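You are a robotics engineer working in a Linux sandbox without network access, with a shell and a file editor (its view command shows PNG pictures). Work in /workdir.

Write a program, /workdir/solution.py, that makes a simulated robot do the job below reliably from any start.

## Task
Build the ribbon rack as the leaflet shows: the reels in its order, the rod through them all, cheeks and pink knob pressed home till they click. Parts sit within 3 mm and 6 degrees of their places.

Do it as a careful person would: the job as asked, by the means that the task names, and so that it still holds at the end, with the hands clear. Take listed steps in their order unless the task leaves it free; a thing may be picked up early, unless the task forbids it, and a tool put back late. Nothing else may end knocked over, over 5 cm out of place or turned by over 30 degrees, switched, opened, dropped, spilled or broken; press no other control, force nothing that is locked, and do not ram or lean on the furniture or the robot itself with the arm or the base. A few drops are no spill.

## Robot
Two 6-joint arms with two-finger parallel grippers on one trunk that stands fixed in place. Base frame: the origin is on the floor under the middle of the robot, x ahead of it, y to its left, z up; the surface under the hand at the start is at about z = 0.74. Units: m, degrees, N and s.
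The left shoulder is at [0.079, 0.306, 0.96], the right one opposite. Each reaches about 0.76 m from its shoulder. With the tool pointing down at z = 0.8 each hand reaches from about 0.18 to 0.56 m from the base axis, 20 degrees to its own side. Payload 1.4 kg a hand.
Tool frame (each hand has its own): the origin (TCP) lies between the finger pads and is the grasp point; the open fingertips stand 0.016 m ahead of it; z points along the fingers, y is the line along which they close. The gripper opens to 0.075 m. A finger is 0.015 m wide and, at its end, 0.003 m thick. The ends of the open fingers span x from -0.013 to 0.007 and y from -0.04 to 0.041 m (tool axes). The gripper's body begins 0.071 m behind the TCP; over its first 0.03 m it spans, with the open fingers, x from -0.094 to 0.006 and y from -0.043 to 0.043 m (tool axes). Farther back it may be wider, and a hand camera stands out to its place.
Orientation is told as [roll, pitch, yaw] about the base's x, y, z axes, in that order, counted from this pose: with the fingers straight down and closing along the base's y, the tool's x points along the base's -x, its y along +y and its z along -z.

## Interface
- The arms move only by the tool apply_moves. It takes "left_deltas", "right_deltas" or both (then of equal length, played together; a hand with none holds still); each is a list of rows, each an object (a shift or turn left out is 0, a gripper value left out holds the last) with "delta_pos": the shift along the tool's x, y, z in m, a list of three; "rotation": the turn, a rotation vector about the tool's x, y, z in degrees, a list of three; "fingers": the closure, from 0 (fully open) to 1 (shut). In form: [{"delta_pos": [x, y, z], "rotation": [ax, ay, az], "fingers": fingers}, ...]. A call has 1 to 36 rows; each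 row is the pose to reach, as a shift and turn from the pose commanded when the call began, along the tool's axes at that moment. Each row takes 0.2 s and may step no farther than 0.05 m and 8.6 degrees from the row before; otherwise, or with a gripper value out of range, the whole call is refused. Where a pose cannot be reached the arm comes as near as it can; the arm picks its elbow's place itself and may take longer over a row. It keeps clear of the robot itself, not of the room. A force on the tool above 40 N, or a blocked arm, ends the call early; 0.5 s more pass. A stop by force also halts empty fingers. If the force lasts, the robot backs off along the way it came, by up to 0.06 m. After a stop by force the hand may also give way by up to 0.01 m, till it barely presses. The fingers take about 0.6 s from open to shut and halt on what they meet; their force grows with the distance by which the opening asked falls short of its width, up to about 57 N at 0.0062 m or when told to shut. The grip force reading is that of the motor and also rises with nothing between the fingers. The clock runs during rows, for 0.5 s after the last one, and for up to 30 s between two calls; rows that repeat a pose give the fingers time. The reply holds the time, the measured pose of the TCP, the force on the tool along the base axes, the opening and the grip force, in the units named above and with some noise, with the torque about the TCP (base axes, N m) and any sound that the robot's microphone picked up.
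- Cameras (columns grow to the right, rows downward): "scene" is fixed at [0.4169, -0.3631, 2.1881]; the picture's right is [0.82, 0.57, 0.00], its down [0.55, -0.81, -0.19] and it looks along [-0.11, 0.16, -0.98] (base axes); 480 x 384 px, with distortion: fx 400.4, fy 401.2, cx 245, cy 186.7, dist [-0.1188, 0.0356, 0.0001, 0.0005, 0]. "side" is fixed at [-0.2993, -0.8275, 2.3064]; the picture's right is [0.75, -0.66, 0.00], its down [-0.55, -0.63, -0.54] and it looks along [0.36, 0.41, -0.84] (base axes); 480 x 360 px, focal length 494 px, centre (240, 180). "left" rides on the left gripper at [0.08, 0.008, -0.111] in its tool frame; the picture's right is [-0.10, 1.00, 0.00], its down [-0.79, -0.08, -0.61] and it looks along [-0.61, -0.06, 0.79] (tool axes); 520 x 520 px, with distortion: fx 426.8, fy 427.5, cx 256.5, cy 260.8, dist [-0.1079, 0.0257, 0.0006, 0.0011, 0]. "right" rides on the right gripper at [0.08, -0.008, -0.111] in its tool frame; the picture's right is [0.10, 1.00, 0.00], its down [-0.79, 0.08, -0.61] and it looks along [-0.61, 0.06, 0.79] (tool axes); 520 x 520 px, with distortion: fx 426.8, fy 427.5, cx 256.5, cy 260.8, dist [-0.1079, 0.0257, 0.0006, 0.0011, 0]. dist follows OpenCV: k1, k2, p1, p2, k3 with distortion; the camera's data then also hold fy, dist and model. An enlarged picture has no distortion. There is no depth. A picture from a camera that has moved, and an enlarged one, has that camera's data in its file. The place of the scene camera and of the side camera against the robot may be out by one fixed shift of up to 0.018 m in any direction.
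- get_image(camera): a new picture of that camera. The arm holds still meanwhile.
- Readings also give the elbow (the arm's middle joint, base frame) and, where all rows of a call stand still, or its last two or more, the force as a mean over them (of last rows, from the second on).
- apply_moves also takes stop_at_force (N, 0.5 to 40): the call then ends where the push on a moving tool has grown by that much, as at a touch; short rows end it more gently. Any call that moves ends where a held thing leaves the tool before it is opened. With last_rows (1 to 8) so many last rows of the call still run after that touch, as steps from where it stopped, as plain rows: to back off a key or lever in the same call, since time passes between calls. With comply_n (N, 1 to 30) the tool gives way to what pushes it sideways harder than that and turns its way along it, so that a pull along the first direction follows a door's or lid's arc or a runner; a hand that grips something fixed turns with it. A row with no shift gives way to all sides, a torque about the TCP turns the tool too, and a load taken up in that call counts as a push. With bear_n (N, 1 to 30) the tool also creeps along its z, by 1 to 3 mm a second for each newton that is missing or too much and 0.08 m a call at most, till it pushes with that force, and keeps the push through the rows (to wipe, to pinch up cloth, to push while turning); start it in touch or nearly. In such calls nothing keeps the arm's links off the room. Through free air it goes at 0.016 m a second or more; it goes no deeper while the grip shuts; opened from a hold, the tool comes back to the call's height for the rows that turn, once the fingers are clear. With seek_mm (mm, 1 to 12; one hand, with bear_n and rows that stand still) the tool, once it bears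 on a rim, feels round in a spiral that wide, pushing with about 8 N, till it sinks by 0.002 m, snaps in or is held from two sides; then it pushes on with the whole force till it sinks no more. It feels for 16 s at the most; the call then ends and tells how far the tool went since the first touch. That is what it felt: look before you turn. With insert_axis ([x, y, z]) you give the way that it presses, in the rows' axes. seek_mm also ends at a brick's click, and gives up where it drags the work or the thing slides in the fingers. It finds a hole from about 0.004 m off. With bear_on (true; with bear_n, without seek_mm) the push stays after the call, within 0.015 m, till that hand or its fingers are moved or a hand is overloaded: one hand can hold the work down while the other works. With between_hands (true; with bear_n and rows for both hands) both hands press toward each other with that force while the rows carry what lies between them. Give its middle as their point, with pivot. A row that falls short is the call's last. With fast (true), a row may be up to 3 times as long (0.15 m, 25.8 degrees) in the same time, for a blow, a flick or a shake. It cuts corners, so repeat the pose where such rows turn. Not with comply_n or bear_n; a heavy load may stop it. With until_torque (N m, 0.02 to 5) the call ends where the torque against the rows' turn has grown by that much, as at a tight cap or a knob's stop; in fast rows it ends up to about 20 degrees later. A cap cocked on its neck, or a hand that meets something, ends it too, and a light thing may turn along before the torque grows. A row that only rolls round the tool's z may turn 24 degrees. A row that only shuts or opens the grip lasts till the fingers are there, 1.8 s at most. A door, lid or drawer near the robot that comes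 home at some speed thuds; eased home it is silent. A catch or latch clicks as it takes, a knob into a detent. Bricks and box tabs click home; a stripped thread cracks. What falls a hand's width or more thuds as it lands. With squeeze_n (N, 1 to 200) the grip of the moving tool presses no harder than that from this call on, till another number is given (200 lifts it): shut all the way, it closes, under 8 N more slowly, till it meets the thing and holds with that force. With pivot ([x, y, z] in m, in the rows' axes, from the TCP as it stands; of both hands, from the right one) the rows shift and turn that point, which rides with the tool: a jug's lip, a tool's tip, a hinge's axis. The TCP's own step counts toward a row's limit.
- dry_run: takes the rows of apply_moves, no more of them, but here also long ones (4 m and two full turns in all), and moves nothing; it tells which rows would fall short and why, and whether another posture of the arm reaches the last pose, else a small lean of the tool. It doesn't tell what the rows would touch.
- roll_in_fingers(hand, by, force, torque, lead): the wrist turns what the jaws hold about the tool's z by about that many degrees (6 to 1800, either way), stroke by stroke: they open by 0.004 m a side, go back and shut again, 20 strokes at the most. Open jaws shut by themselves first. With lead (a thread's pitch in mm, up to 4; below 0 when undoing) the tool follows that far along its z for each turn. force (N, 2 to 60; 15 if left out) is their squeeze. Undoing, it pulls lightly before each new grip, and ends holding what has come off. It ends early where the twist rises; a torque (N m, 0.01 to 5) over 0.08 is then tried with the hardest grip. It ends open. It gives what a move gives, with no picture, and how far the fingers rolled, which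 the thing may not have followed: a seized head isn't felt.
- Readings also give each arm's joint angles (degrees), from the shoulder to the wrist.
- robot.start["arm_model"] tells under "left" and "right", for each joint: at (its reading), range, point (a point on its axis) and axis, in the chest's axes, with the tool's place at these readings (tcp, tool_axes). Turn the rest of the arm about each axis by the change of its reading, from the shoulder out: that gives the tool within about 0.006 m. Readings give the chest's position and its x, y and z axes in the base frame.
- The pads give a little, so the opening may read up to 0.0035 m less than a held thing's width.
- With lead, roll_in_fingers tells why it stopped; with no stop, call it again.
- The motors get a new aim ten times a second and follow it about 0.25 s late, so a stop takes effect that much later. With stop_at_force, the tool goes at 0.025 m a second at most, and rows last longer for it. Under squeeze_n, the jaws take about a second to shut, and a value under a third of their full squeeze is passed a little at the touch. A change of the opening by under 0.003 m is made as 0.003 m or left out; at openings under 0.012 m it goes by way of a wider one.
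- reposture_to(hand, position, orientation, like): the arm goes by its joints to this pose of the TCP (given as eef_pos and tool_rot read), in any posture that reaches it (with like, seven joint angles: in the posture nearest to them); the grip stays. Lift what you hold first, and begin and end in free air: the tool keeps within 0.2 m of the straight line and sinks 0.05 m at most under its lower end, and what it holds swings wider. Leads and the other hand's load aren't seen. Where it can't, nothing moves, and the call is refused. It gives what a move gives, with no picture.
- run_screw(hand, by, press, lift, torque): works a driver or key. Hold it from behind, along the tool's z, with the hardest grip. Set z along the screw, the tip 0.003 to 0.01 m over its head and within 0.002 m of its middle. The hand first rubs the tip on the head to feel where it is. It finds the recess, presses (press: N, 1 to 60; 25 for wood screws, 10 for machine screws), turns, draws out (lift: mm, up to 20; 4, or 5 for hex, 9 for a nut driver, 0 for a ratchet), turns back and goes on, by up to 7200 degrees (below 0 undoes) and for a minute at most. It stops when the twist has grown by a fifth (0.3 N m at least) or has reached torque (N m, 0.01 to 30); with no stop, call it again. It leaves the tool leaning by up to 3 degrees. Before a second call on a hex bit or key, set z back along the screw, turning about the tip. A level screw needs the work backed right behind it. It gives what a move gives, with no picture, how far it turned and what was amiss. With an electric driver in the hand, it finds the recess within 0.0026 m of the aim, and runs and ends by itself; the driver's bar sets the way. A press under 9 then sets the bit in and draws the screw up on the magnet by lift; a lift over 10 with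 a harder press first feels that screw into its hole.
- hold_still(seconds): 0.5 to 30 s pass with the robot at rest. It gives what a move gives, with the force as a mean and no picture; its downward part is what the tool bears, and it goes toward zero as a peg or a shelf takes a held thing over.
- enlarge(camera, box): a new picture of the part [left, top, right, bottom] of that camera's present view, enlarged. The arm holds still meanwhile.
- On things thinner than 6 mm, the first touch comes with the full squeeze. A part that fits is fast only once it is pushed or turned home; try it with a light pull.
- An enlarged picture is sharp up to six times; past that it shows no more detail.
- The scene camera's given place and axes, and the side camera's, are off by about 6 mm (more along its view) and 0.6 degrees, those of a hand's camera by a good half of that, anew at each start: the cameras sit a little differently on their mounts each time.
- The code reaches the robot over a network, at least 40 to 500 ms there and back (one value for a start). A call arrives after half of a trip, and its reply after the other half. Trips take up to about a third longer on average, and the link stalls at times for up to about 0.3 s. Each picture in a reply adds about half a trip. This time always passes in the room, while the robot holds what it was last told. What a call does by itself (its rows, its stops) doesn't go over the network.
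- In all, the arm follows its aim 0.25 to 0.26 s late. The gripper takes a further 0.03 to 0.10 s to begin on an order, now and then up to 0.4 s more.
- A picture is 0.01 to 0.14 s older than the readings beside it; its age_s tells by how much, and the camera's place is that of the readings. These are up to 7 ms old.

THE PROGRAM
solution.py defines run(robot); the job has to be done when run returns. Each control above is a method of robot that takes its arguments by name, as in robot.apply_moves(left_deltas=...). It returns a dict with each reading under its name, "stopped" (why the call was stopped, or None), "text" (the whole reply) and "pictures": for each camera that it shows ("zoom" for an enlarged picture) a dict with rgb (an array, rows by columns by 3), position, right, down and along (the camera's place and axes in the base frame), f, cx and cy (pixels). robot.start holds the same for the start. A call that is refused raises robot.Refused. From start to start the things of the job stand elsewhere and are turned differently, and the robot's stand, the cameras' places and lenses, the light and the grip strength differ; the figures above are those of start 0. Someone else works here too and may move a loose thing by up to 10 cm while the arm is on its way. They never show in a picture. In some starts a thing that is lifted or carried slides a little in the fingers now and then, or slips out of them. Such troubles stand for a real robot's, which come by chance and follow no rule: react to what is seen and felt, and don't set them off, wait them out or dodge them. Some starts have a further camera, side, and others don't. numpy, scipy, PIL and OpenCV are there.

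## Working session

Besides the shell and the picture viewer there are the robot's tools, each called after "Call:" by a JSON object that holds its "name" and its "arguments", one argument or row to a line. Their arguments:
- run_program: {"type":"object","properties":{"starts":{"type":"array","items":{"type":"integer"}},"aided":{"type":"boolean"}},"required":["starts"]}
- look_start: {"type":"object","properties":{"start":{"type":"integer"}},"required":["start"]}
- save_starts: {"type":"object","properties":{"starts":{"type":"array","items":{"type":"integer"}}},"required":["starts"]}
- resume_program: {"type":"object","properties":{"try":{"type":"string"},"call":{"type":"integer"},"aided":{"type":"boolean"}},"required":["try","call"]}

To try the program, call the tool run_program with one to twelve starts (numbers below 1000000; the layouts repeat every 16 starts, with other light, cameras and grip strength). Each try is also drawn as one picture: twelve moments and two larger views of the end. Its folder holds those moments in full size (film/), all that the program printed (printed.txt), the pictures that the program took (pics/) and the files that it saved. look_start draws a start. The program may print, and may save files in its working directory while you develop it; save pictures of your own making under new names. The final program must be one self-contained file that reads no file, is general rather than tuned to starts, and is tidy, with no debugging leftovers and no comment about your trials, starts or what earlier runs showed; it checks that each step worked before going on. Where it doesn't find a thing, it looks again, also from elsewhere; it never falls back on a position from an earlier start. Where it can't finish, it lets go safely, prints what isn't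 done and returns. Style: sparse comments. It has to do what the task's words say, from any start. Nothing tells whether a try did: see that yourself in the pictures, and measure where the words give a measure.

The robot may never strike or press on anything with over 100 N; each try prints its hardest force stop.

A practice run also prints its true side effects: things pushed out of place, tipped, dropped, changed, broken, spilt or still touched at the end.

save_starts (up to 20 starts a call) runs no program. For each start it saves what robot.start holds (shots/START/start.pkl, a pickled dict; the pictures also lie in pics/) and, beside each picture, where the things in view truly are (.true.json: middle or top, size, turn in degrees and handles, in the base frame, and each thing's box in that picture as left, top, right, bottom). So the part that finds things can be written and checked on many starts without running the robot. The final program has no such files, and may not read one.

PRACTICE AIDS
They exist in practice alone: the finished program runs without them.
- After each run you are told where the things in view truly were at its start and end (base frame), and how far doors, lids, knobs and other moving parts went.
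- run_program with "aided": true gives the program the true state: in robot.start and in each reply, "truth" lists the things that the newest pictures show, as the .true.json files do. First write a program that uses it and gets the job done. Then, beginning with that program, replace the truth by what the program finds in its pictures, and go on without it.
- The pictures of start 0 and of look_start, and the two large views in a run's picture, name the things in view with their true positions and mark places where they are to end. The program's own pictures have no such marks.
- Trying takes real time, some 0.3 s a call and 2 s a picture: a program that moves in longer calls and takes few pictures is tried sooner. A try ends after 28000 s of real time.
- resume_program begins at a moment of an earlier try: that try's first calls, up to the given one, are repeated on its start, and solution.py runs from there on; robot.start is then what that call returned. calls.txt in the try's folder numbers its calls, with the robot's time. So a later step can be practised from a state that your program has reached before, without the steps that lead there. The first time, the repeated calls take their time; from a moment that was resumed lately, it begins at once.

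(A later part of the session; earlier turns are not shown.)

View /workdir/pics/scenes.png

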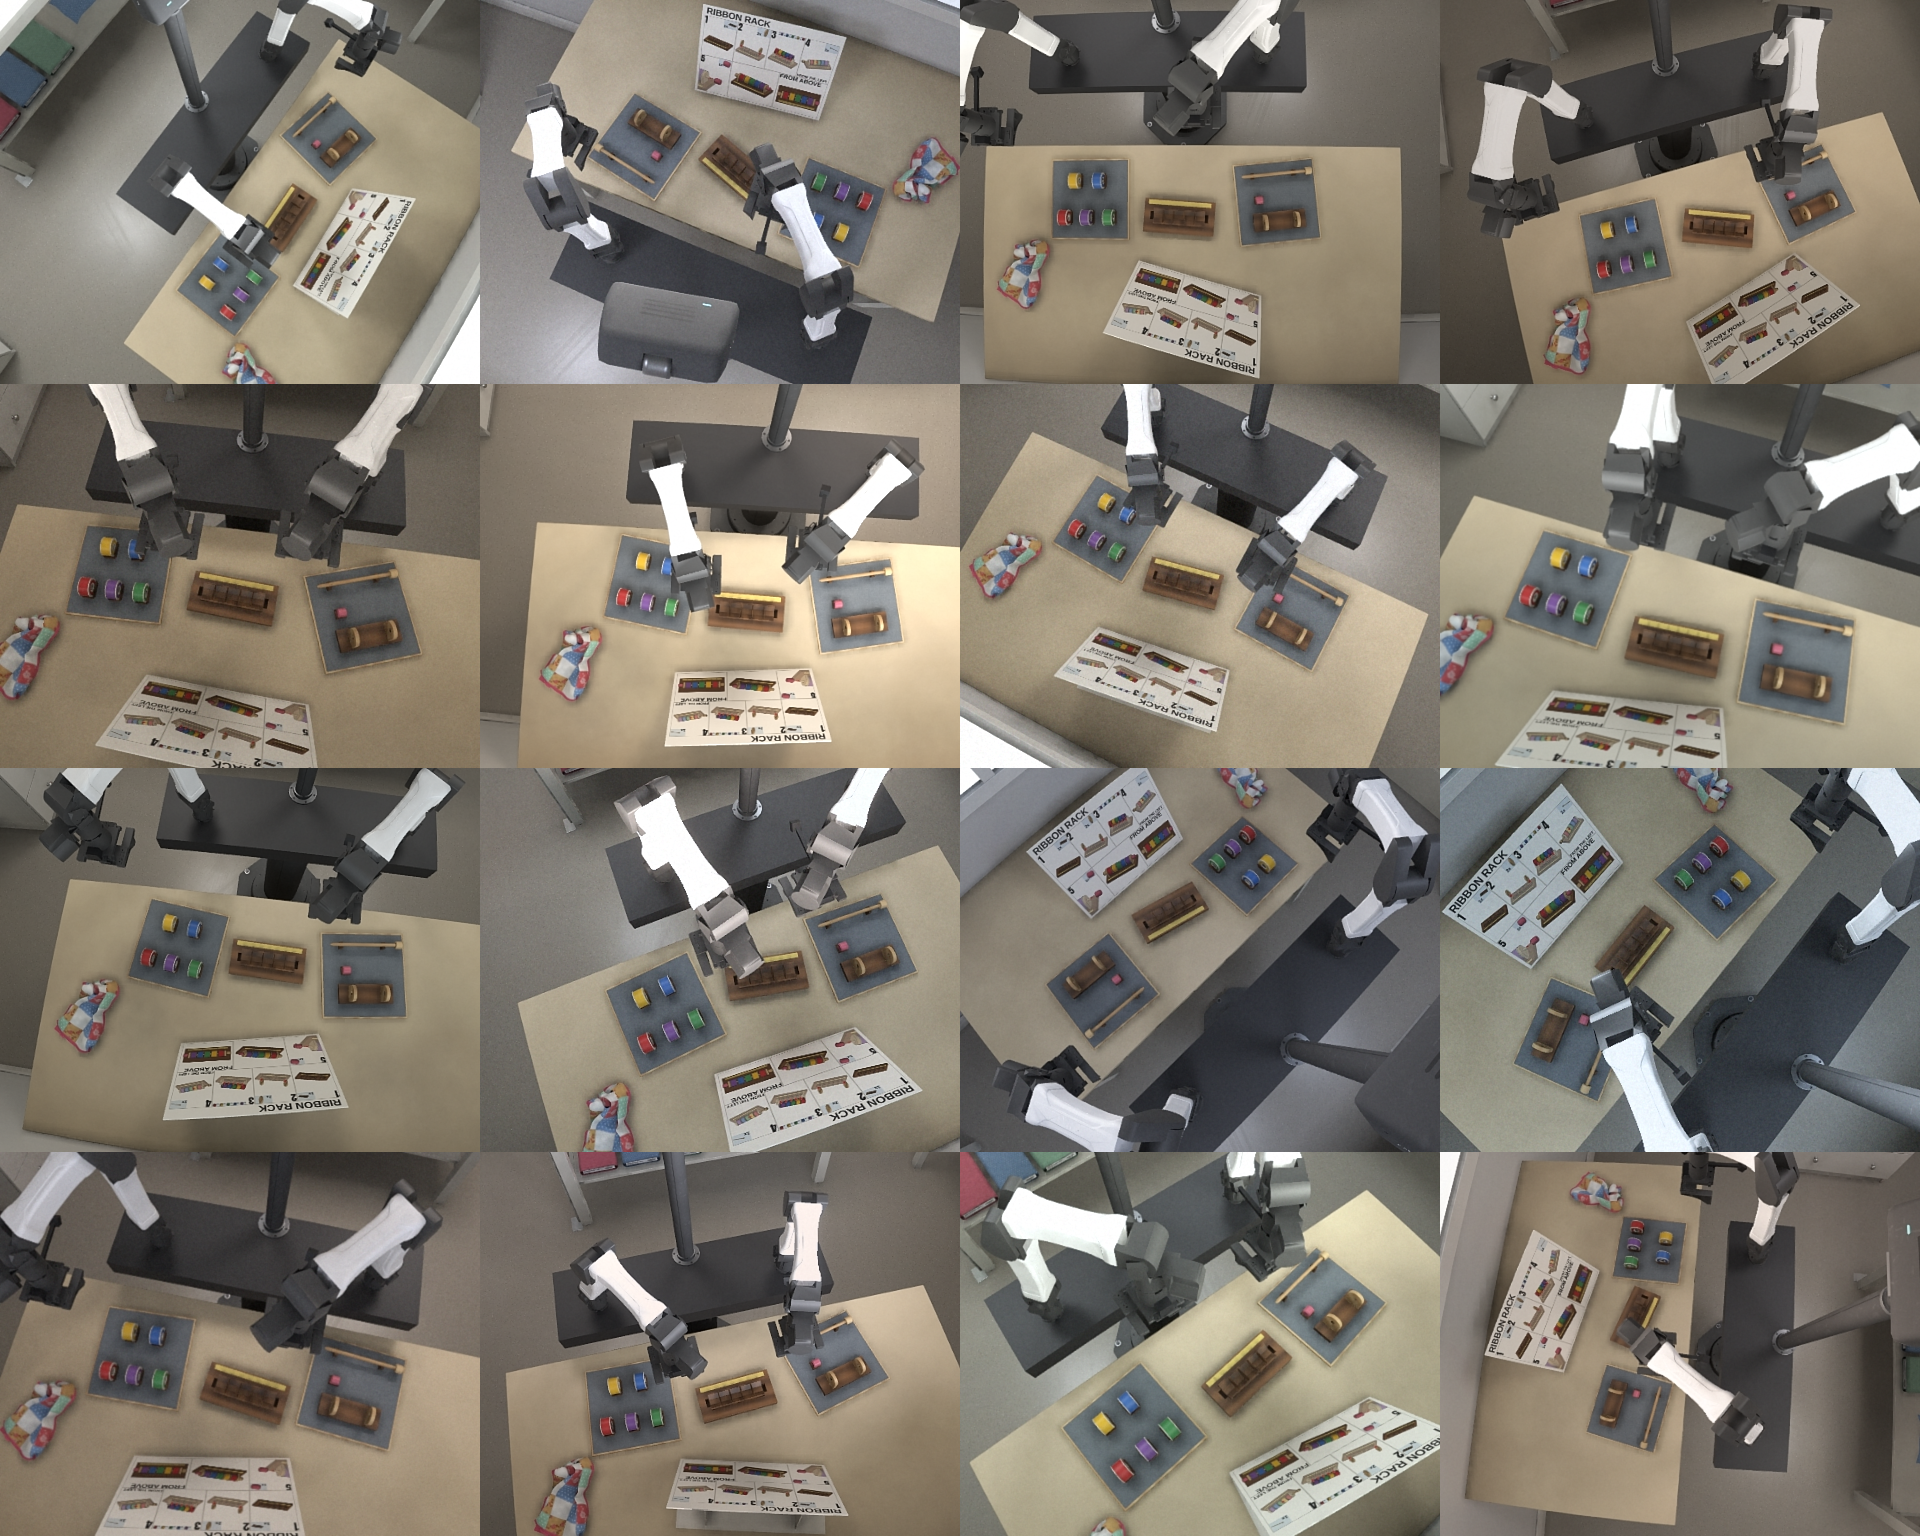

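```bash
cd /workdir && cat > ov.py <<'E'
import json,pickle,numpy as np
for s in range(16):
    T={}
    for c in ['scene','side','left','right']:
        try: t=json.load(open(f'shots/{s}/pics/000_{c}.true.json'))['things']
        except: continue
        for x in t:
            if 'size' in x: T[x['name']]=x
            else: print('odd',x)
    d=pickle.load(open(f'shots/{s}/start.pkl','rb'))
    print(s,len(d['pictures']),' | '.join(f"{k[-16:]} {T[k]['centre'][:2]} {T[k]['yaw']}" for k in ['ribbon rack base','ribbon rack reel parts board','ribbon rack frame parts board','leaflet'] if k in T))
    print('      ',d['left_eef_pos'],d['left_tool_rot'],d['right_eef_pos'],d['right_tool_rot'], d['pictures']['left']['f'],d['pictures']['left']['rgb'].shape,d['pictures']['scene']['f'])
E
python3 ov.py
cat > solution.py <<'E'
import numpy as np, cv2
from PIL import Image
def proj(p,P):
    d=np.array(P)-p['position']
    x,y,z=d@p['right'],d@p['down'],d@p['along']
    return p['cx']+p['f']*x/z,p['cy']+p['f']*y/z
def run(robot):
    s=robot.start
    print(s.get('truth'))
    print([m for m in dir(robot) if not m.startswith('_')])
    T={t['name']:t for t in s['truth']}
    for cam in ['scene','side']:
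        p=s['pictures'][cam]
        for n,w in [('leaflet',75),('ribbon rack base',40),('ribbon rack frame parts board',45),('ribbon rack reel parts board',45)]:
            if n not in T: continue
            u,v=proj(p,T[n]['centre'])
            try:
                r=robot.enlarge(camera=cam,box=[int(u-w),int(v-w),int(u+w),int(v+w)])
                print(n,{k:(v if k!='rgb' else v.shape) for k,v in r['pictures']['zoom'].items()})
                print(r['text'])
            except robot.Refused as e: print(e)
E
```

```text
0 4 ribbon rack base [0.454, -0.146] -90.0 | reel parts board [0.411, -0.463] -93.0 | rame parts board [0.416, 0.201] -102.0 | leaflet [0.696, -0.125] -88.0
       [0.3031, 0.3878, 0.9584] [-0.5, 1.5, 0.6] [0.3508, -0.3089, 0.9613] [1.0, -0.9, 1.4] 426.8 (520, 520, 3) 400.4
1 4 ribbon rack base [0.439, 0.073] -110.0 | reel parts board [0.431, -0.25] -91.0 | rame parts board [0.408, 0.382] -100.0
       [0.2303, 0.4925, 0.9595] [-0.6, 1.5, 0.8] [0.2695, -0.0603, 1.0092] [-0.3, -1.4, 0.9] 426.8 (520, 520, 3) 465.1
2 4 ribbon rack base [0.564, 0.04] -94.0 | reel parts board [0.508, -0.262] -89.0
       [0.2501, 0.1028, 1.0235] [-1.2, 0.2, -1.0] [0.2729, -0.4426, 0.96] [0.6, 1.7, -0.8] 426.8 (520, 520, 3) 349.9
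3 4 ribbon rack base [0.509, 0.02] -112.0 | reel parts board [0.477, -0.292] -93.0 | rame parts board [0.479, 0.345] -83.0
       [0.3472, 0.1796, 0.9633] [-0.6, 1.0, -0.3] [0.2677, -0.4523, 0.9606] [0.0, 1.7, -0.7] 426.8 (520, 520, 3) 328.5
4 4 ribbon rack base [0.385, 0.003] -94.0 | reel parts board [0.351, -0.317] -88.0 | rame parts board [0.385, 0.354] -73.0
       [0.2929, 0.1599, 1.0093] [-1.2, -0.2, -0.5] [0.3117, -0.1268, 0.9953] [-0.4, -1.4, 1.0] 426.8 (520, 520, 3) 393.2
5 4 ribbon rack base [0.47, -0.057] -91.0 | reel parts board [0.402, -0.352] -98.0 | rame parts board [0.432, 0.284] -79.0 | leaflet [0.748, -0.047] -85.0
       [0.2615, 0.0713, 1.0141] [-1.7, -0.4, -0.9] [0.3425, -0.1982, 0.9617] [1.1, -0.6, 0.4] 426.8 (520, 520, 3) 460.8
6 4 ribbon rack base [0.473, 0.003] -79.0 | reel parts board [0.414, -0.292] -94.0 | rame parts board [0.407, 0.345] -94.0
       [0.3391, 0.2053, 0.9627] [-0.8, -0.9, -0.3] [0.3083, -0.1263, 0.9623] [0.5, -0.4, 0.8] 426.8 (520, 520, 3) 465.1
7 4 ribbon rack base [0.518, -0.138] -84.0 | reel parts board [0.451, -0.458] -89.0 | rame parts board [0.455, 0.168] -85.0
       [0.2709, -0.001, 0.99] [-1.6, -0.1, -1.2] [0.3019, -0.2587, 0.9933] [0.0, -0.7, 0.5] 426.8 (520, 520, 3) 420.6
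8 4 ribbon rack base [0.484, -0.051] -92.0 | reel parts board [0.467, -0.335] -97.0 | rame parts board [0.491, 0.254] -84.0
       [0.3196, 0.0869, 0.9634] [-1.1, -0.1, -0.9] [0.2478, -0.485, 1.0014] [0.2, 0.7, -0.8] 426.8 (520, 520, 3) 343.4
9 4 ribbon rack base [0.421, -0.127] -102.0 | reel parts board [0.412, -0.437] -86.0 | rame parts board [0.441, 0.175] -92.0 | leaflet [0.733, -0.162] -94.0
       [0.2744, 0.0074, 0.965] [-0.2, -1.2, -1.1] [0.3191, -0.2309, 0.9617] [1.0, -0.3, 0.5] 426.8 (520, 520, 3) 359.4
10 4 ribbon rack base [0.514, -0.039] -104.0 | reel parts board [0.467, -0.342] -89.0 | rame parts board [0.484, 0.291] -94.0
       [0.2678, 0.4468, 0.9582] [0.5, 1.8, 0.8] [0.2522, -0.4737, 0.9586] [0.8, 0.5, -0.8] 426.8 (520, 520, 3) 340.1
11 4 ribbon rack base [0.514, 0.024] -88.0 | reel parts board [0.463, -0.287] -96.0 | rame parts board [0.48, 0.33] -72.0
       [0.2912, 0.1635, 0.9875] [-1.3, -0.5, -0.5] [0.2693, -0.4538, 1.0028] [0.1, 1.2, -0.6] 426.8 (520, 520, 3) 373.0
odd {'name': 'doll quilt', 'centre': [0.591, -0.532, 0.759], 'corners': [[0.519, -0.576, 0.747], [0.674, -0.647, 0.741], [0.728, -0.518, 0.741], [0.522, -0.453, 0.747]], 'top_z': 0.81, 'own_corners': [[0.567, -0.575, 0.741], [0.502, -0.521, 0.741], [0.722, -0.533, 0.741], [0.674, -0.647, 0.741]], 'lies_open': 0.26, 'box': [-1, 228, 78, 310]}
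odd {'name': 'doll quilt', 'centre': [0.591, -0.532, 0.759], 'corners': [[0.519, -0.576, 0.747], [0.674, -0.647, 0.741], [0.728, -0.518, 0.741], [0.522, -0.453, 0.747]], 'top_z': 0.81, 'own_corners': [[0.567, -0.575, 0.741], [0.502, -0.521, 0.741], [0.722, -0.533, 0.741], [0.674, -0.647, 0.741]], 'lies_open': 0.26, 'box': [272, 95, 292, 124]}
odd {'name': 'doll quilt', 'centre': [0.591, -0.532, 0.759], 'corners': [[0.519, -0.576, 0.747], [0.674, -0.647, 0.741], [0.728, -0.518, 0.741], [0.522, -0.453, 0.747]], 'top_z': 0.81, 'own_corners': [[0.567, -0.575, 0.741], [0.502, -0.521, 0.741], [0.722, -0.533, 0.741], [0.674, -0.647, 0.741]], 'lies_open': 0.26}
odd {'name': 'doll quilt', 'centre': [0.591, -0.532, 0.759], 'corners': [[0.519, -0.576, 0.747], [0.674, -0.647, 0.741], [0.728, -0.518, 0.741], [0.522, -0.453, 0.747]], 'top_z': 0.81, 'own_corners': [[0.567, -0.575, 0.741], [0.502, -0.521, 0.741], [0.722, -0.533, 0.741], [0.674, -0.647, 0.741]], 'lies_open': 0.26, 'box': [126, 287, 250, 396]}
12 4 ribbon rack base [0.42, 0.016] -96.0 | reel parts board [0.38, -0.296] -87.0 | rame parts board [0.353, 0.312] -95.0
       [0.2572, 0.085, 1.006] [-1.5, 0.1, -0.8] [0.2664, -0.4616, 0.9582] [-0.7, 1.2, -0.8] 426.8 (520, 520, 3) 379.6
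13 4 ribbon rack base [0.418, 0.056] -87.0 | reel parts board [0.372, -0.262] -92.0 | rame parts board [0.373, 0.385] -77.0 | leaflet [0.714, 0.03] -106.0
       [0.328, 0.2249, 0.9608] [0.7, -0.6, -0.7] [0.3202, -0.0938, 0.963] [1.0, -0.6, 0.8] 426.8 (520, 520, 3) 465.1
14 4 ribbon rack base [0.47, 0.022] -84.0 | reel parts board [0.418, -0.307] -85.0 | rame parts board [0.443, 0.326] -82.0
       [0.3024, 0.1402, 1.0088] [-1.5, -0.5, -0.6] [0.2514, -0.1052, 1.015] [0.6, -0.6, 0.9] 426.8 (520, 520, 3) 402.9
15 4 ribbon rack base [0.49, -0.062] -108.0 | reel parts board [0.464, -0.347] -92.0 | rame parts board [0.48, 0.276] -101.0
       [0.3223, 0.0819, 0.9642] [-1.6, -0.5, -0.9] [0.2466, -0.4801, 0.9585] [0.4, 0.5, -0.9] 426.8 (520, 520, 3) 290.5
```

Call:
{"name": "run_program", "arguments": {
  "starts": [1],
  "aided": true
}}

```text
start 1: the program ran to its end; ended at 2 s after 6 calls; force stops 0; side effects: none; picture: runs/002_start1/film.png
truly, at the start (base frame, m): ribbon rack base middle [0.439, 0.073, 0.759], turned -110.0 degrees; red ribbon reel middle [0.49, -0.326, 0.775], turned -1.0 degrees; yellow ribbon reel middle [0.371, -0.289, 0.775], turned -1.0 degrees; green ribbon reel middle [0.493, -0.176, 0.775], turned 0.0 degrees; blue ribbon reel middle [0.372, -0.209, 0.775], turned -1.0 degrees; purple ribbon reel middle [0.491, -0.251, 0.775], turned -1.0 degrees; rack rod middle [0.319, 0.402, 0.774], turned -10.0 degrees; rack cheek middle [0.476, 0.42, 0.782], turned -100.0 degrees; rack cheek middle [0.458, 0.322, 0.782], turned -100.0 degrees; end knob middle [0.386, 0.325, 0.764], turned -10.0 degrees; ribbon rack frame parts board middle [0.408, 0.382, 0.756], turned -100.0 degrees; ribbon rack reel parts board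 middle [0.431, -0.25, 0.754], turned -91.0 degrees
truly, at the end (base frame, m): ribbon rack base middle [0.439, 0.073, 0.759], turned -110.0 degrees; red ribbon reel middle [0.49, -0.326, 0.775], turned -1.0 degrees; yellow ribbon reel middle [0.371, -0.289, 0.775], turned -1.0 degrees; green ribbon reel middle [0.493, -0.176, 0.775], turned 0.0 degrees; blue ribbon reel middle [0.372, -0.209, 0.775], turned -1.0 degrees; purple ribbon reel middle [0.491, -0.251, 0.775], turned -1.0 degrees; rack rod middle [0.319, 0.402, 0.774], turned -10.0 degrees; rack cheek middle [0.476, 0.42, 0.782], turned -100.0 degrees; rack cheek middle [0.458, 0.322, 0.782], turned -100.0 degrees; end knob middle [0.386, 0.325, 0.764], turned -10.0 degrees; ribbon rack frame parts board middle [0.408, 0.382, 0.756], turned -100.0 degrees; ribbon rack reel parts board middle [0.431, -0.25, 0.754], turned -91.0 degrees
ilt': 0, 'foot_top_z': [0.75, 0.814]}, {'name': 'end knob', 'centre': [0.386, 0.325, 0.764], 'size': [0.024, 0.024, 0.024], 'yaw': -10.0, 'tilt': 90, 'foot_top_z': [0.749, 0.778]}, {'name': 'ribbon rack frame parts board', 'centre': [0.408, 0.382, 0.756], 'size': [0.27, 0.27, 0.032], 'yaw': -100.0, 'tilt': 0, 'foot_top_z': [0.74, 0.772]}, {'name': 'ribbon rack reel parts board', 'centre': [0.431, -0.25, 0.754], 'size': [0.27, 0.27, 0.028], 'yaw': -91.0, 'tilt': 0, 'foot_top_z': [0.74, 0.768]}]
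['Refused', 'start']
ribbon rack base {'position': array([ 0.0441, -0.0609,  2.1412]), 'right': array([ 0.3697, -0.9291,  0.    ]), 'down': array([-0.9002, -0.3582, -0.2478]), 'along': array([ 0.2302,  0.0916, -0.9688]), 'f': 2230.3, 'cx': 211.0, 'cy': 286.5, 'age_s': 0.045, 'rgb': (384, 480, 3)}
4.80 times; it has an f, cx and cy of its own
ribbon rack frame parts board {'position': array([ 0.0441, -0.0609,  2.1412]), 'right': array([ 0.3697, -0.9291,  0.    ]), 'down': array([-0.9002, -0.3582, -0.2478]), 'along': array([ 0.2302,  0.0916, -0.9688]), 'f': 1958.7, 'cx': 614.8, 'cy': 386.9, 'age_s': 0.045, 'rgb': (384, 480, 3)}
4.21 times; it has an f, cx and cy of its own
ribbon rack reel parts board {'position': array([ 0.0441, -0.0609,  2.1412]), 'right': array([ 0.3697, -0.9291,  0.    ]), 'down': array([-0.9002, -0.3582, -0.2478]), 'along': array([ 0.2302,  0.0916, -0.9688]), 'f': 1960.6, 'cx': -203.1, 'cy': 105.3, 'age_s': 0.054, 'rgb': (384, 480, 3)}
4.22 times; it has an f, cx and cy of its own
ribbon rack base {'position': array([ 0.8298, -0.7393,  1.7769]), 'right': array([0.8289, 0.5595, 0.    ]), 'down': array([ 0.4023, -0.5961, -0.6949]), 'along': array([-0.3887,  0.5759, -0.7191]), 'f': 2214.9, 'cx': 28.5, 'cy': 76.5, 'age_s': 0.034, 'rgb': (360, 480, 3)}
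4.50 times; it has an f, cx and cy of its own
ribbon rack frame parts board {'position': array([ 0.8298, -0.7393,  1.7769]), 'right': array([0.8289, 0.5595, 0.    ]), 'down': array([ 0.4023, -0.5961, -0.6949]), 'along': array([-0.3887,  0.5759, -0.7191]), 'f': 1968.8, 'cx': -112.0, 'cy': 348.0, 'age_s': 0.033, 'rgb': (360, 480, 3)}
4.00 times; it has an f, cx and cy of its own
ribbon rack reel parts board {'position': array([ 0.8298, -0.7393,  1.7769]), 'right': array([0.8289, 0.5595, 0.    ]), 'down': array([ 0.4023, -0.5961, -0.6949]), 'along': array([-0.3887,  0.5759, -0.7191]), 'f': 1968.8, 'cx': 336.0, 'cy': -252.0, 'age_s': 0.056, 'rgb': (360, 480, 3)}
4.00 times; it has an f, cx and cy of its own
```

```bash
cd /workdir && ls -R runs/002_start1 | head -50; cat runs/002_start1/calls.txt; cat > mont.py <<'E'
import sys
from PIL import Image
def mont(files,out,cols=3,scale=1):
    ims=[Image.open(f).convert('RGB') for f in files]
    ims=[i.resize((int(i.width*scale),int(i.height*scale)),Image.LANCZOS) for i in ims]
    w=max(i.width for i in ims);h=max(i.height for i in ims)
    rows=(len(ims)+cols-1)//cols
    W=Image.new('RGB',(w*cols,h*rows))
    for k,i in enumerate(ims): W.paste(i,(w*(k%cols),h*(k//cols)))
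    W.save(out)
if __name__=='__main__':
    mont(sys.argv[4:],sys.argv[1],int(sys.argv[2]),float(sys.argv[3]))
E
python3 mont.py pics/m.png 3 1.2 runs/002_start1/pics/*zoom*.png
```

```text
runs/002_start1:
calls.txt
film
film.png
pics
printed.txt
solution.py

runs/002_start1/film:
00_0s.png
01_0s.png
02_0s.png
03_0s.png
04_0s.png
05_0s.png
06_2s.png
07_2s.png
08_2s.png
09_2s.png
10_2s.png
11_2s.png

runs/002_start1/pics:
000_left.json
000_left.png
000_right.json
000_right.png
000_scene.json
000_scene.png
000_side.json
000_side.png
001_zoom.json
001_zoom.png
002_zoom.json
002_zoom.png
003_zoom.json
003_zoom.png
004_zoom.json
004_zoom.png
005_zoom.json
005_zoom.png
006_zoom.json
006_zoom.png
1 0.2 s enlarge
2 0.6 s enlarge
3 1.0 s enlarge
4 1.4 s enlarge
5 1.8 s enlarge
6 2.2 s enlarge
```

View /workdir/pics/m.png

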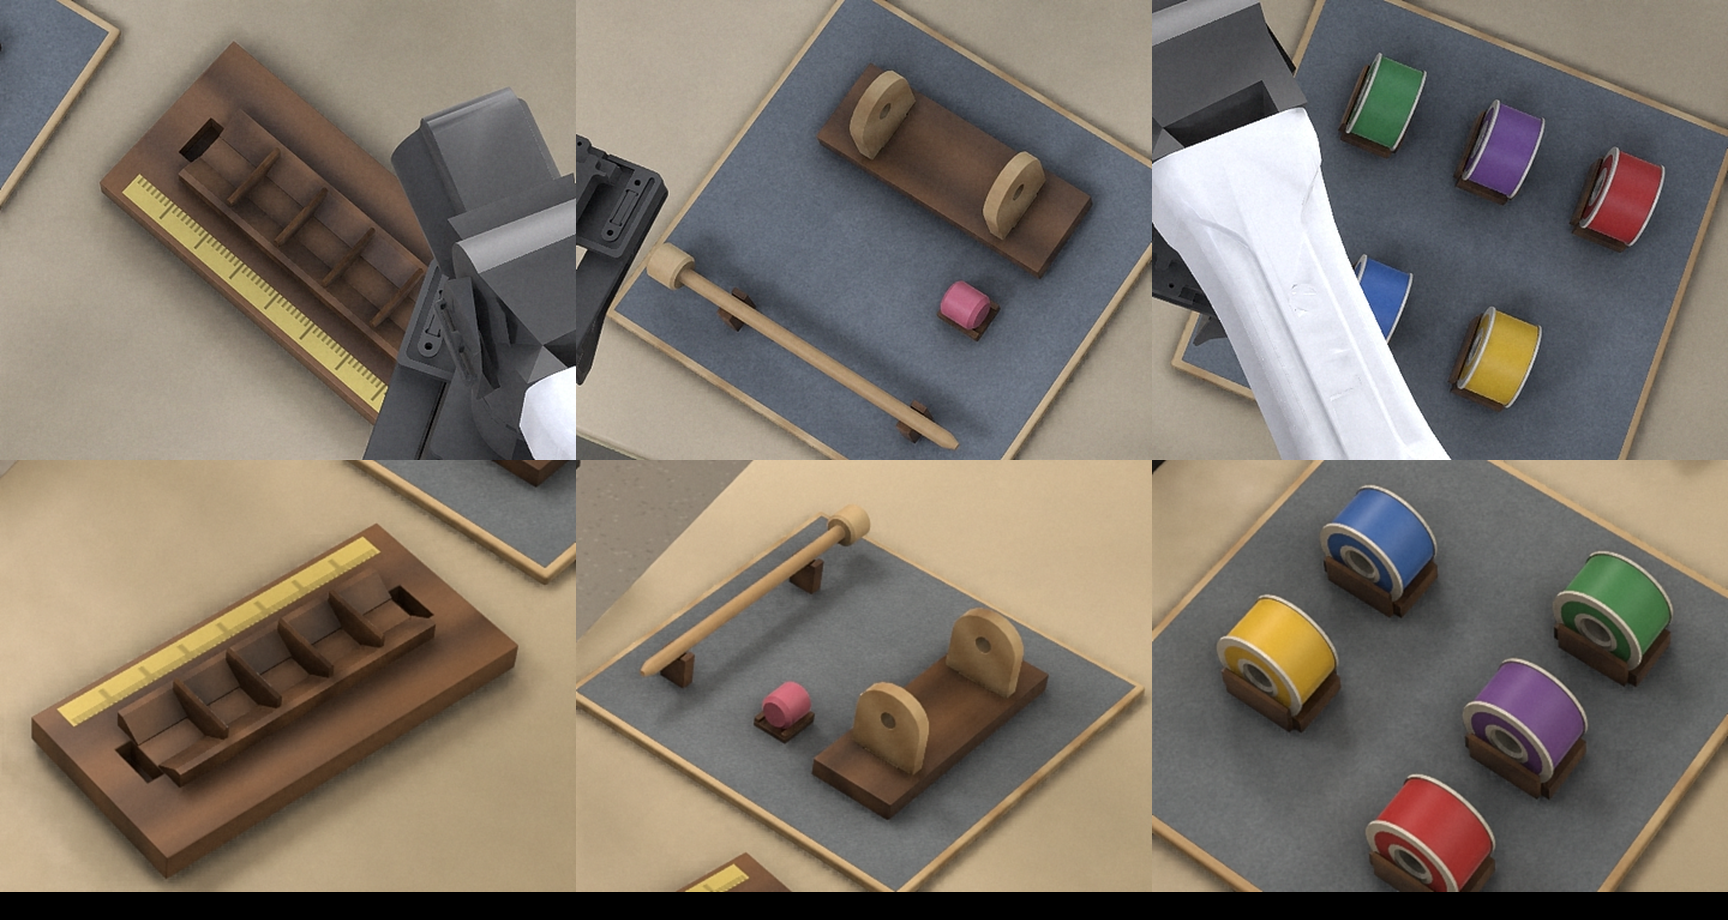

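```bash
cd /workdir && cat > solution.py <<'E'
import numpy as np, cv2
def run(robot):
    robot.enlarge(camera='scene',box=[205,0,375,130])
    for v in (0,55):
        for u in (210,260,300):
            robot.enlarge(camera='scene',box=[u,v,u+80,v+64])
E
```

```text
(no output)
```

Call:
{"name": "run_program", "arguments": {
  "starts": [1]
}}

```text
start 1: the program ran to its end; ended at 3 s after 7 calls; force stops 0; side effects: none; picture: runs/003_start1/film.png
truly, at the start (base frame, m): ribbon rack base middle [0.439, 0.073, 0.759], turned -110.0 degrees; red ribbon reel middle [0.49, -0.326, 0.775], turned -1.0 degrees; yellow ribbon reel middle [0.371, -0.289, 0.775], turned -1.0 degrees; green ribbon reel middle [0.493, -0.176, 0.775], turned 0.0 degrees; blue ribbon reel middle [0.372, -0.209, 0.775], turned -1.0 degrees; purple ribbon reel middle [0.491, -0.251, 0.775], turned -1.0 degrees; rack rod middle [0.319, 0.402, 0.774], turned -10.0 degrees; rack cheek middle [0.476, 0.42, 0.782], turned -100.0 degrees; rack cheek middle [0.458, 0.322, 0.782], turned -100.0 degrees; end knob middle [0.386, 0.325, 0.764], turned -10.0 degrees; ribbon rack frame parts board middle [0.408, 0.382, 0.756], turned -100.0 degrees; ribbon rack reel parts board middle [0.431, -0.25, 0.754], turned -91.0 degrees
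truly, at the end (base frame, m): ribbon rack base middle [0.439, 0.073, 0.759], turned -110.0 degrees; red ribbon reel middle [0.49, -0.326, 0.775], turned -1.0 degrees; yellow ribbon reel middle [0.371, -0.289, 0.775], turned -1.0 degrees; green ribbon reel middle [0.493, -0.176, 0.775], turned 0.0 degrees; blue ribbon reel middle [0.372, -0.209, 0.775], turned -1.0 degrees; purple ribbon reel middle [0.491, -0.251, 0.775], turned -1.0 degrees; rack rod middle [0.319, 0.402, 0.774], turned -10.0 degrees; rack cheek middle [0.476, 0.42, 0.782], turned -100.0 degrees; rack cheek middle [0.458, 0.322, 0.782], turned -100.0 degrees; end knob middle [0.386, 0.325, 0.764], turned -10.0 degrees; ribbon rack frame parts board middle [0.408, 0.382, 0.756], turned -100.0 degrees; ribbon rack reel parts board middle [0.431, -0.25, 0.754], turned -91.0 degrees
```

```bash
cd /workdir && ls runs; python3 mont.py pics/m.png 3 1.3 runs/003_start1/pics/00[2-7]*zoom*.png;python3 mont.py pics/m2.png 1 2 runs/003_start1/pics/001*zoom*.png
```

```text
002_start1
003_start1
```

View /workdir/pics/m.png

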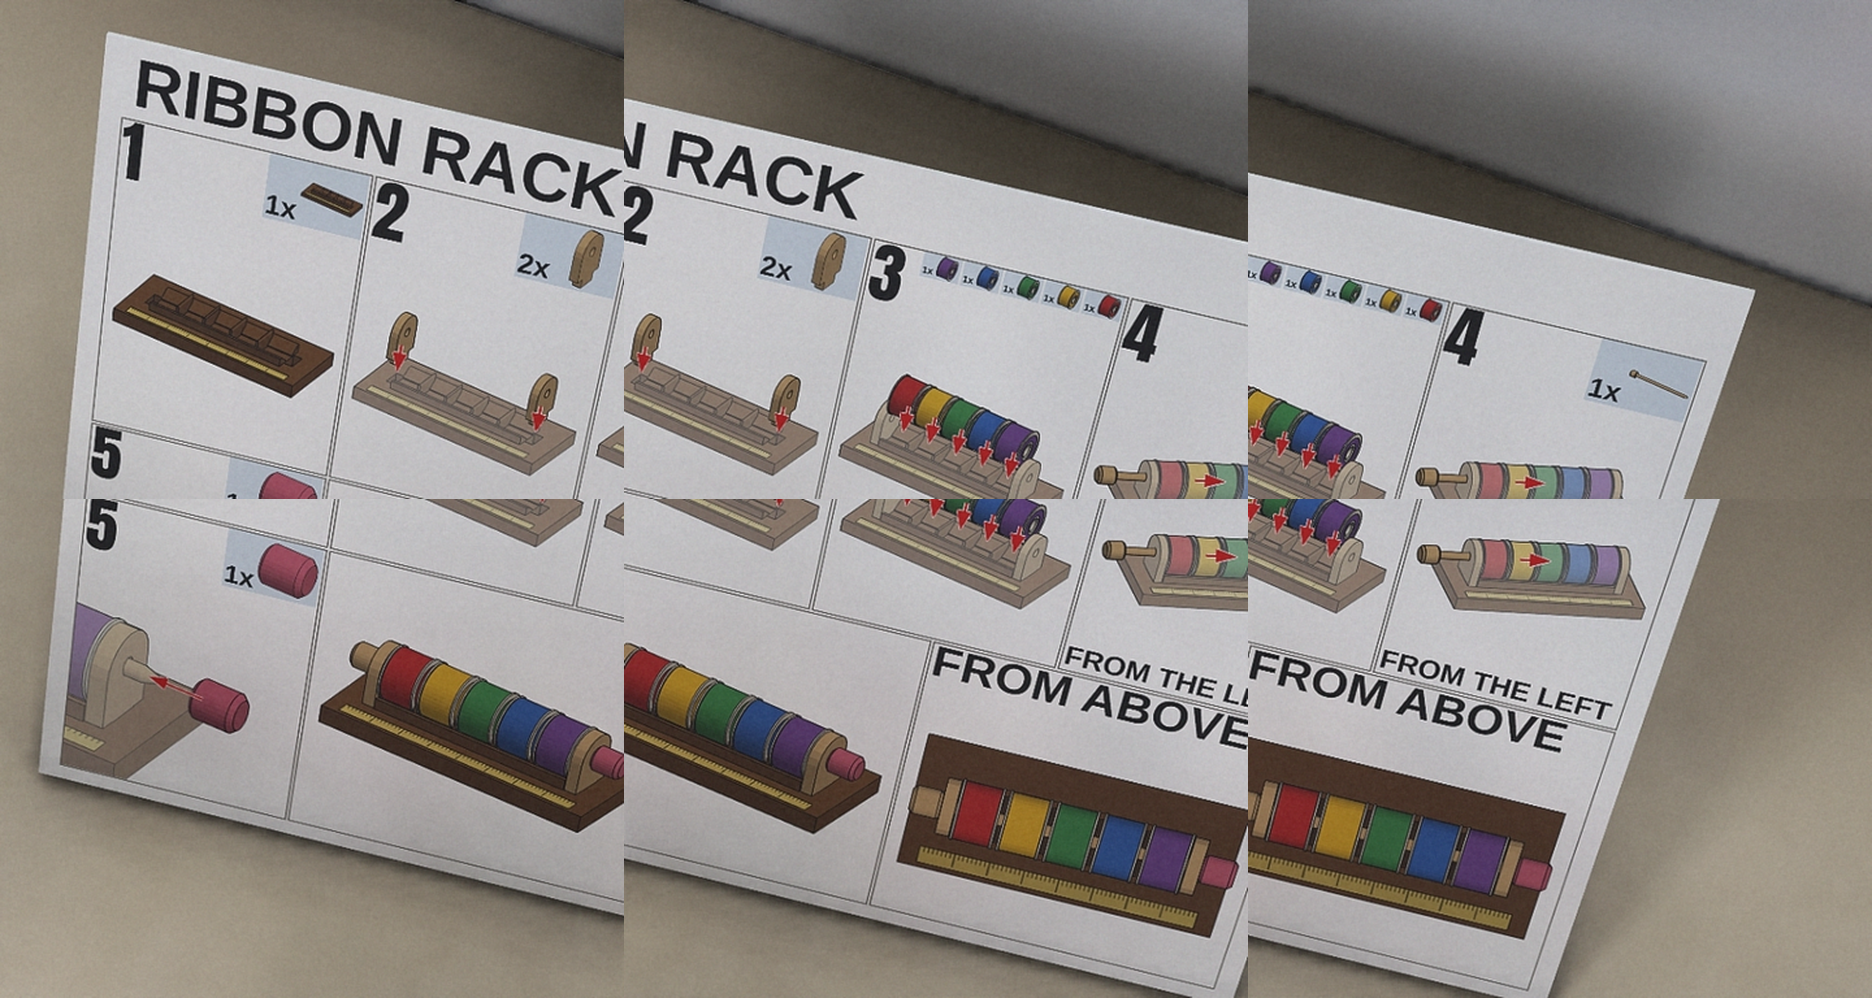

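View /workdir/pics/m2.png

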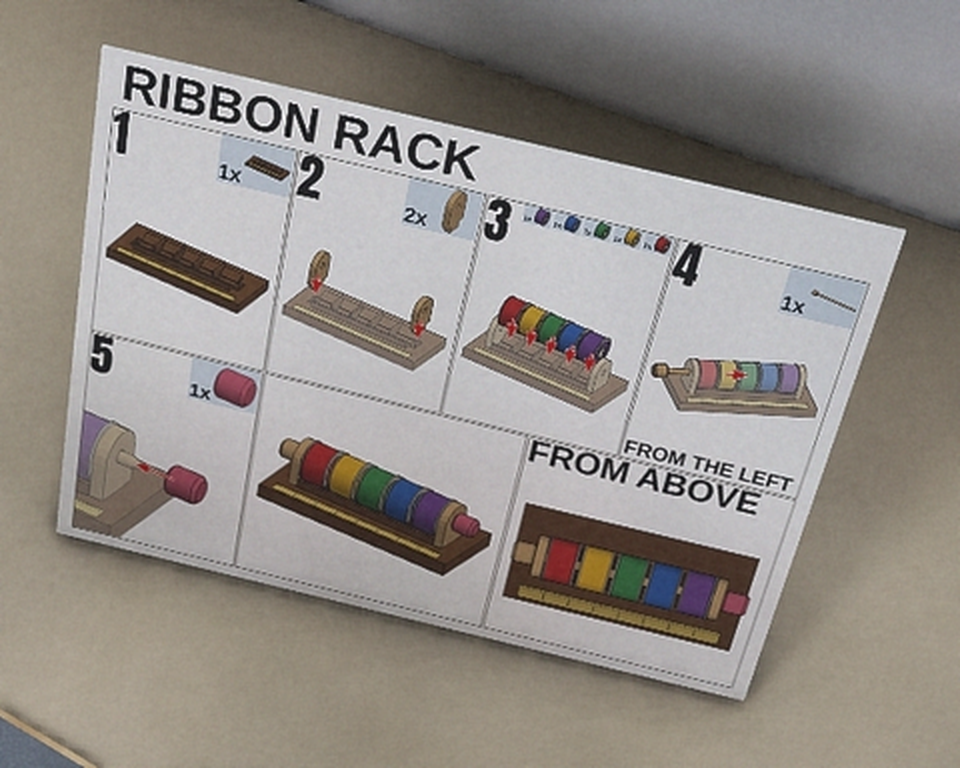

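```bash
cd /workdir && mkdir -p dev && cat > dev/kin.py <<'E'
import numpy as np
from scipy.spatial.transform import Rotation as Rot
R0=np.diag([-1.,1,-1])
def rv(v): return Rot.from_rotvec(v).as_matrix()
def rpy(a): return Rot.from_euler('xyz',a,degrees=True).as_matrix()@R0
class Arm:
    def __init__(s,m,chest):
        s.idx=[0,1,3,4,5,6]
        s.q0=np.radians(m['at'])[s.idx]; s.rng=np.radians(m['range'])[s.idx]
        s.pt=(np.array(m['point'])+chest)[s.idx]; s.ax=np.array(m['axis'])[s.idx]; s.ax/=np.linalg.norm(s.ax,axis=1)[:,None]
        s.tcp=np.array(m['tcp'])+chest
        U,_,V=np.linalg.svd(np.array(m['tool_axes']).T); s.Rt=U@V
    def fk(s,q,jac=False):
        R=np.eye(3);t=np.zeros(3);A=[];P=[]
        for i in range(6):
            A.append(R@s.ax[i]);P.append(R@s.pt[i]+t)
            r=rv(s.ax[i]*(q[i]-s.q0[i]))
            t=t+R@(s.pt[i]-r@s.pt[i]);R=R@r
        p=R@s.tcp+t
        if jac:
            A=np.array(A);P=np.array(P)
            return p,R@s.Rt,np.vstack([np.cross(A,p-P).T,A.T]),P
        return p,R@s.Rt
    def ik(s,p,R,q=None,n=60):
        q=(s.q0 if q is None else q).copy()
        for i in range(n):
            pp,RR,J,_=s.fk(q,True)
            e=np.r_[p-pp,0.2*Rot.from_matrix(R@RR.T).as_rotvec()]
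            if np.linalg.norm(e)<1e-5: break
            J[3:]*=0.2
            d=J.T@np.linalg.solve(J@J.T+1e-4*np.eye(6),e)
            d*=min(1,0.4/np.abs(d).max())
            q=np.clip(q+d,s.rng[:,0],s.rng[:,1])
        return q,np.linalg.norm(e)
E
cat > dev/t1.py <<'E'
import pickle,sys
sys.path.insert(0,'dev')
from kin import *
d=pickle.load(open('shots/0/start.pkl','rb'))
np.set_printoptions(precision=3,suppress=True,linewidth=150)
for h in ['left','right']:
    a=Arm(d['arm_model'][h],np.array(d['chest position']))
    for s in range(4):
        e=pickle.load(open(f'shots/{s}/start.pkl','rb'))
        q=np.radians(e[h+'_joint angles'])[a.idx]
        p,R=a.fk(q)
        print(h,p-e[h+'_eef_pos'],np.degrees(Rot.from_matrix(R@rpy(e[h+'_tool_rot']).T).as_rotvec()))
a=Arm(d['arm_model']['right'],np.array(d['chest position']))
for lean in [0,10,20,30,45,60,75]:
  for z in [0.79,0.86,0.95]:
    q=None;ok=[]
    for r in np.arange(0.3,0.9,0.01):
        q,e=a.ik(np.array([0.06+r,-0.3,z]),rpy([0,-lean,0]),q)
        if e<1e-3: ok.append((r,np.degrees(q)))
    print(lean,z,ok[-1][0].round(2),ok[-1][1], ok[-5][1])
E
python3 dev/t1.py
cat > solution.py <<'E'
import numpy as np, cv2, time
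def run(robot):
    t=time.time()
    r=robot.apply_moves(left_deltas=[{"delta_pos":[0,-0.03*i,0]} for i in range(1,5)])
    print(time.time()-t, r['text'], list(r), type(r['pictures']), list(r['pictures']));t=time.time()
    r=robot.apply_moves(left_deltas=[{"delta_pos":[0,-0.005,0]}])
    print(time.time()-t, r['text'], list(r['pictures']));t=time.time()
    r=robot.get_image(camera='left')
    print(time.time()-t, r['text'], list(r), list(r['pictures']));t=time.time()
    r=robot.enlarge(camera='left',box=[100,100,300,300])
    print(time.time()-t, r['text'], list(r), list(r['pictures']),r['pictures']['zoom']['rgb'].shape);t=time.time()
    r=robot.hold_still(seconds=0.5)
    print(time.time()-t, r['text'], list(r['pictures']));t=time.time()
    r=robot.dry_run(left_deltas=[{"delta_pos":[-0.4,0,0]}])
    print(time.time()-t, r['text'], list(r));t=time.time()
    r=robot.dry_run(left_deltas=[{"rotation":[0,0,90]}])
    print(time.time()-t, r['text'], list(r));t=time.time()
    r=robot.apply_moves(left_deltas=[{"fingers":1}],right_deltas=[{"fingers":1}])
    print(time.time()-t, r['text'], list(r['pictures']));t=time.time()
E
```

```text
left [-0.  0.  0.] [ 0.04   0.025 -0.003]
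left [0. 0. 0.] [ 0.06  -0.125 -0.11 ]
left [ 0.  0. -0.] [-0.044  0.019  0.096]
left [ 0. -0. -0.] [-0.028 -0.046  0.005]
right [ 0. -0.  0.] [ 0.047 -0.069 -0.004]
right [ 0. -0. -0.] [-0.092  0.061 -0.009]
right [ 0. -0.  0.] [-0.071 -0.065 -0.09 ]
right [-0. -0. -0.] [ 0.057 -0.009  0.105]
0 0.79 0.48 [ 0.004 72.579 33.134 74.294 89.999 -0.001] [ 0.004 57.339 63.019 59.65  89.999 -0.   ]
0 0.86 0.47 [ 0.004 68.426 25.433 86.149 89.999 -0.   ] [ 0.004 50.363 59.767 69.878 89.999  0.   ]
0 0.95 0.41 [ 0.005 44.594 49.479 85.936 89.999  0.   ] [ 0.005 32.504 69.489 78.014 89.999  0.001]
10 0.79 0.53 [ 0.003 81.711 13.766 74.427 90.    -0.001] [ 0.004 59.203 58.497 52.309 90.    -0.   ]
10 0.86 0.51 [ 0.004 66.756 27.824 75.427 90.    -0.001] [ 0.004 49.516 60.387 60.106 90.    -0.   ]
10 0.95 0.47 [ 0.004 53.053 33.231 83.724 90.    -0.   ] [ 0.005 37.464 60.639 71.906 90.     0.   ]
20 0.79 0.57 [ 0.003 76.914 24.299 58.795 90.001 -0.001] [ 0.004 58.745 60.187 41.077 90.001 -0.001]
20 0.86 0.55 [ 0.004 64.561 32.922 62.525 90.001 -0.001] [ 0.004 48.92  62.246 48.842 90.001 -0.001]
20 0.95 0.52 [ 0.004 58.028 24.535 77.444 90.001 -0.001] [ 0.004 39.64  57.82  62.548 90.001 -0.   ]
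30 0.79 0.61 [ 0.003 75.632 29.331 45.046 90.002 -0.002] [ 0.004 59.29  61.679 29.04  90.002 -0.001]
30 0.86 0.6 [ 0.003 70.98  22.69  56.338 90.002 -0.002] [ 0.004 51.92  59.271 38.818 90.002 -0.001]
30 0.95 0.57 [ 0.004 64.785 13.766 71.326 90.002 -0.001] [ 0.004 42.06  56.193 51.756 90.002 -0.001]
45 0.79 0.67 [ 0.003 79.427 28.268 27.313 90.002 -0.003] [ 0.003 62.951 61.458 10.6   90.003 -0.002]
45 0.86 0.66 [ 0.003 70.813 29.681 34.514 90.003 -0.002] [ 0.004 54.344 61.495 19.17  90.003 -0.002]
45 0.95 0.64 [ 0.003 68.353 13.766 52.677 90.003 -0.002] [ 0.004 45.724 56.487 32.798 90.003 -0.002]
60 0.79 0.72 [ 0.003 86.079 24.446  9.483 90.003 -0.004] [ 0.003 68.631 60.45  -9.072 90.003 -0.003]
60 0.86 0.72 [ 0.003 83.561 13.766 22.548 90.003 -0.004] [ 0.003 61.158 58.485  0.366 90.003 -0.003]
60 0.95 0.7 [ 0.003 70.621 19.202 30.183 90.003 -0.004] [ 0.004 50.091 58.455 11.462 90.004 -0.003]
75 0.79 0.75 [  0.003  91.438  25.759 -12.189  90.004  -0.005] [  0.003  75.07   60.587 -30.648  90.004  -0.005]
75 0.86 0.75 [ 0.003 80.256 32.611 -7.858 90.004 -0.005] [  0.003  65.382  63.036 -23.409  90.004  -0.005]
75 0.95 0.74 [ 0.003 69.337 34.057  1.614 90.004 -0.005] [  0.003  54.214  63.22  -12.426  90.004  -0.005]
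```

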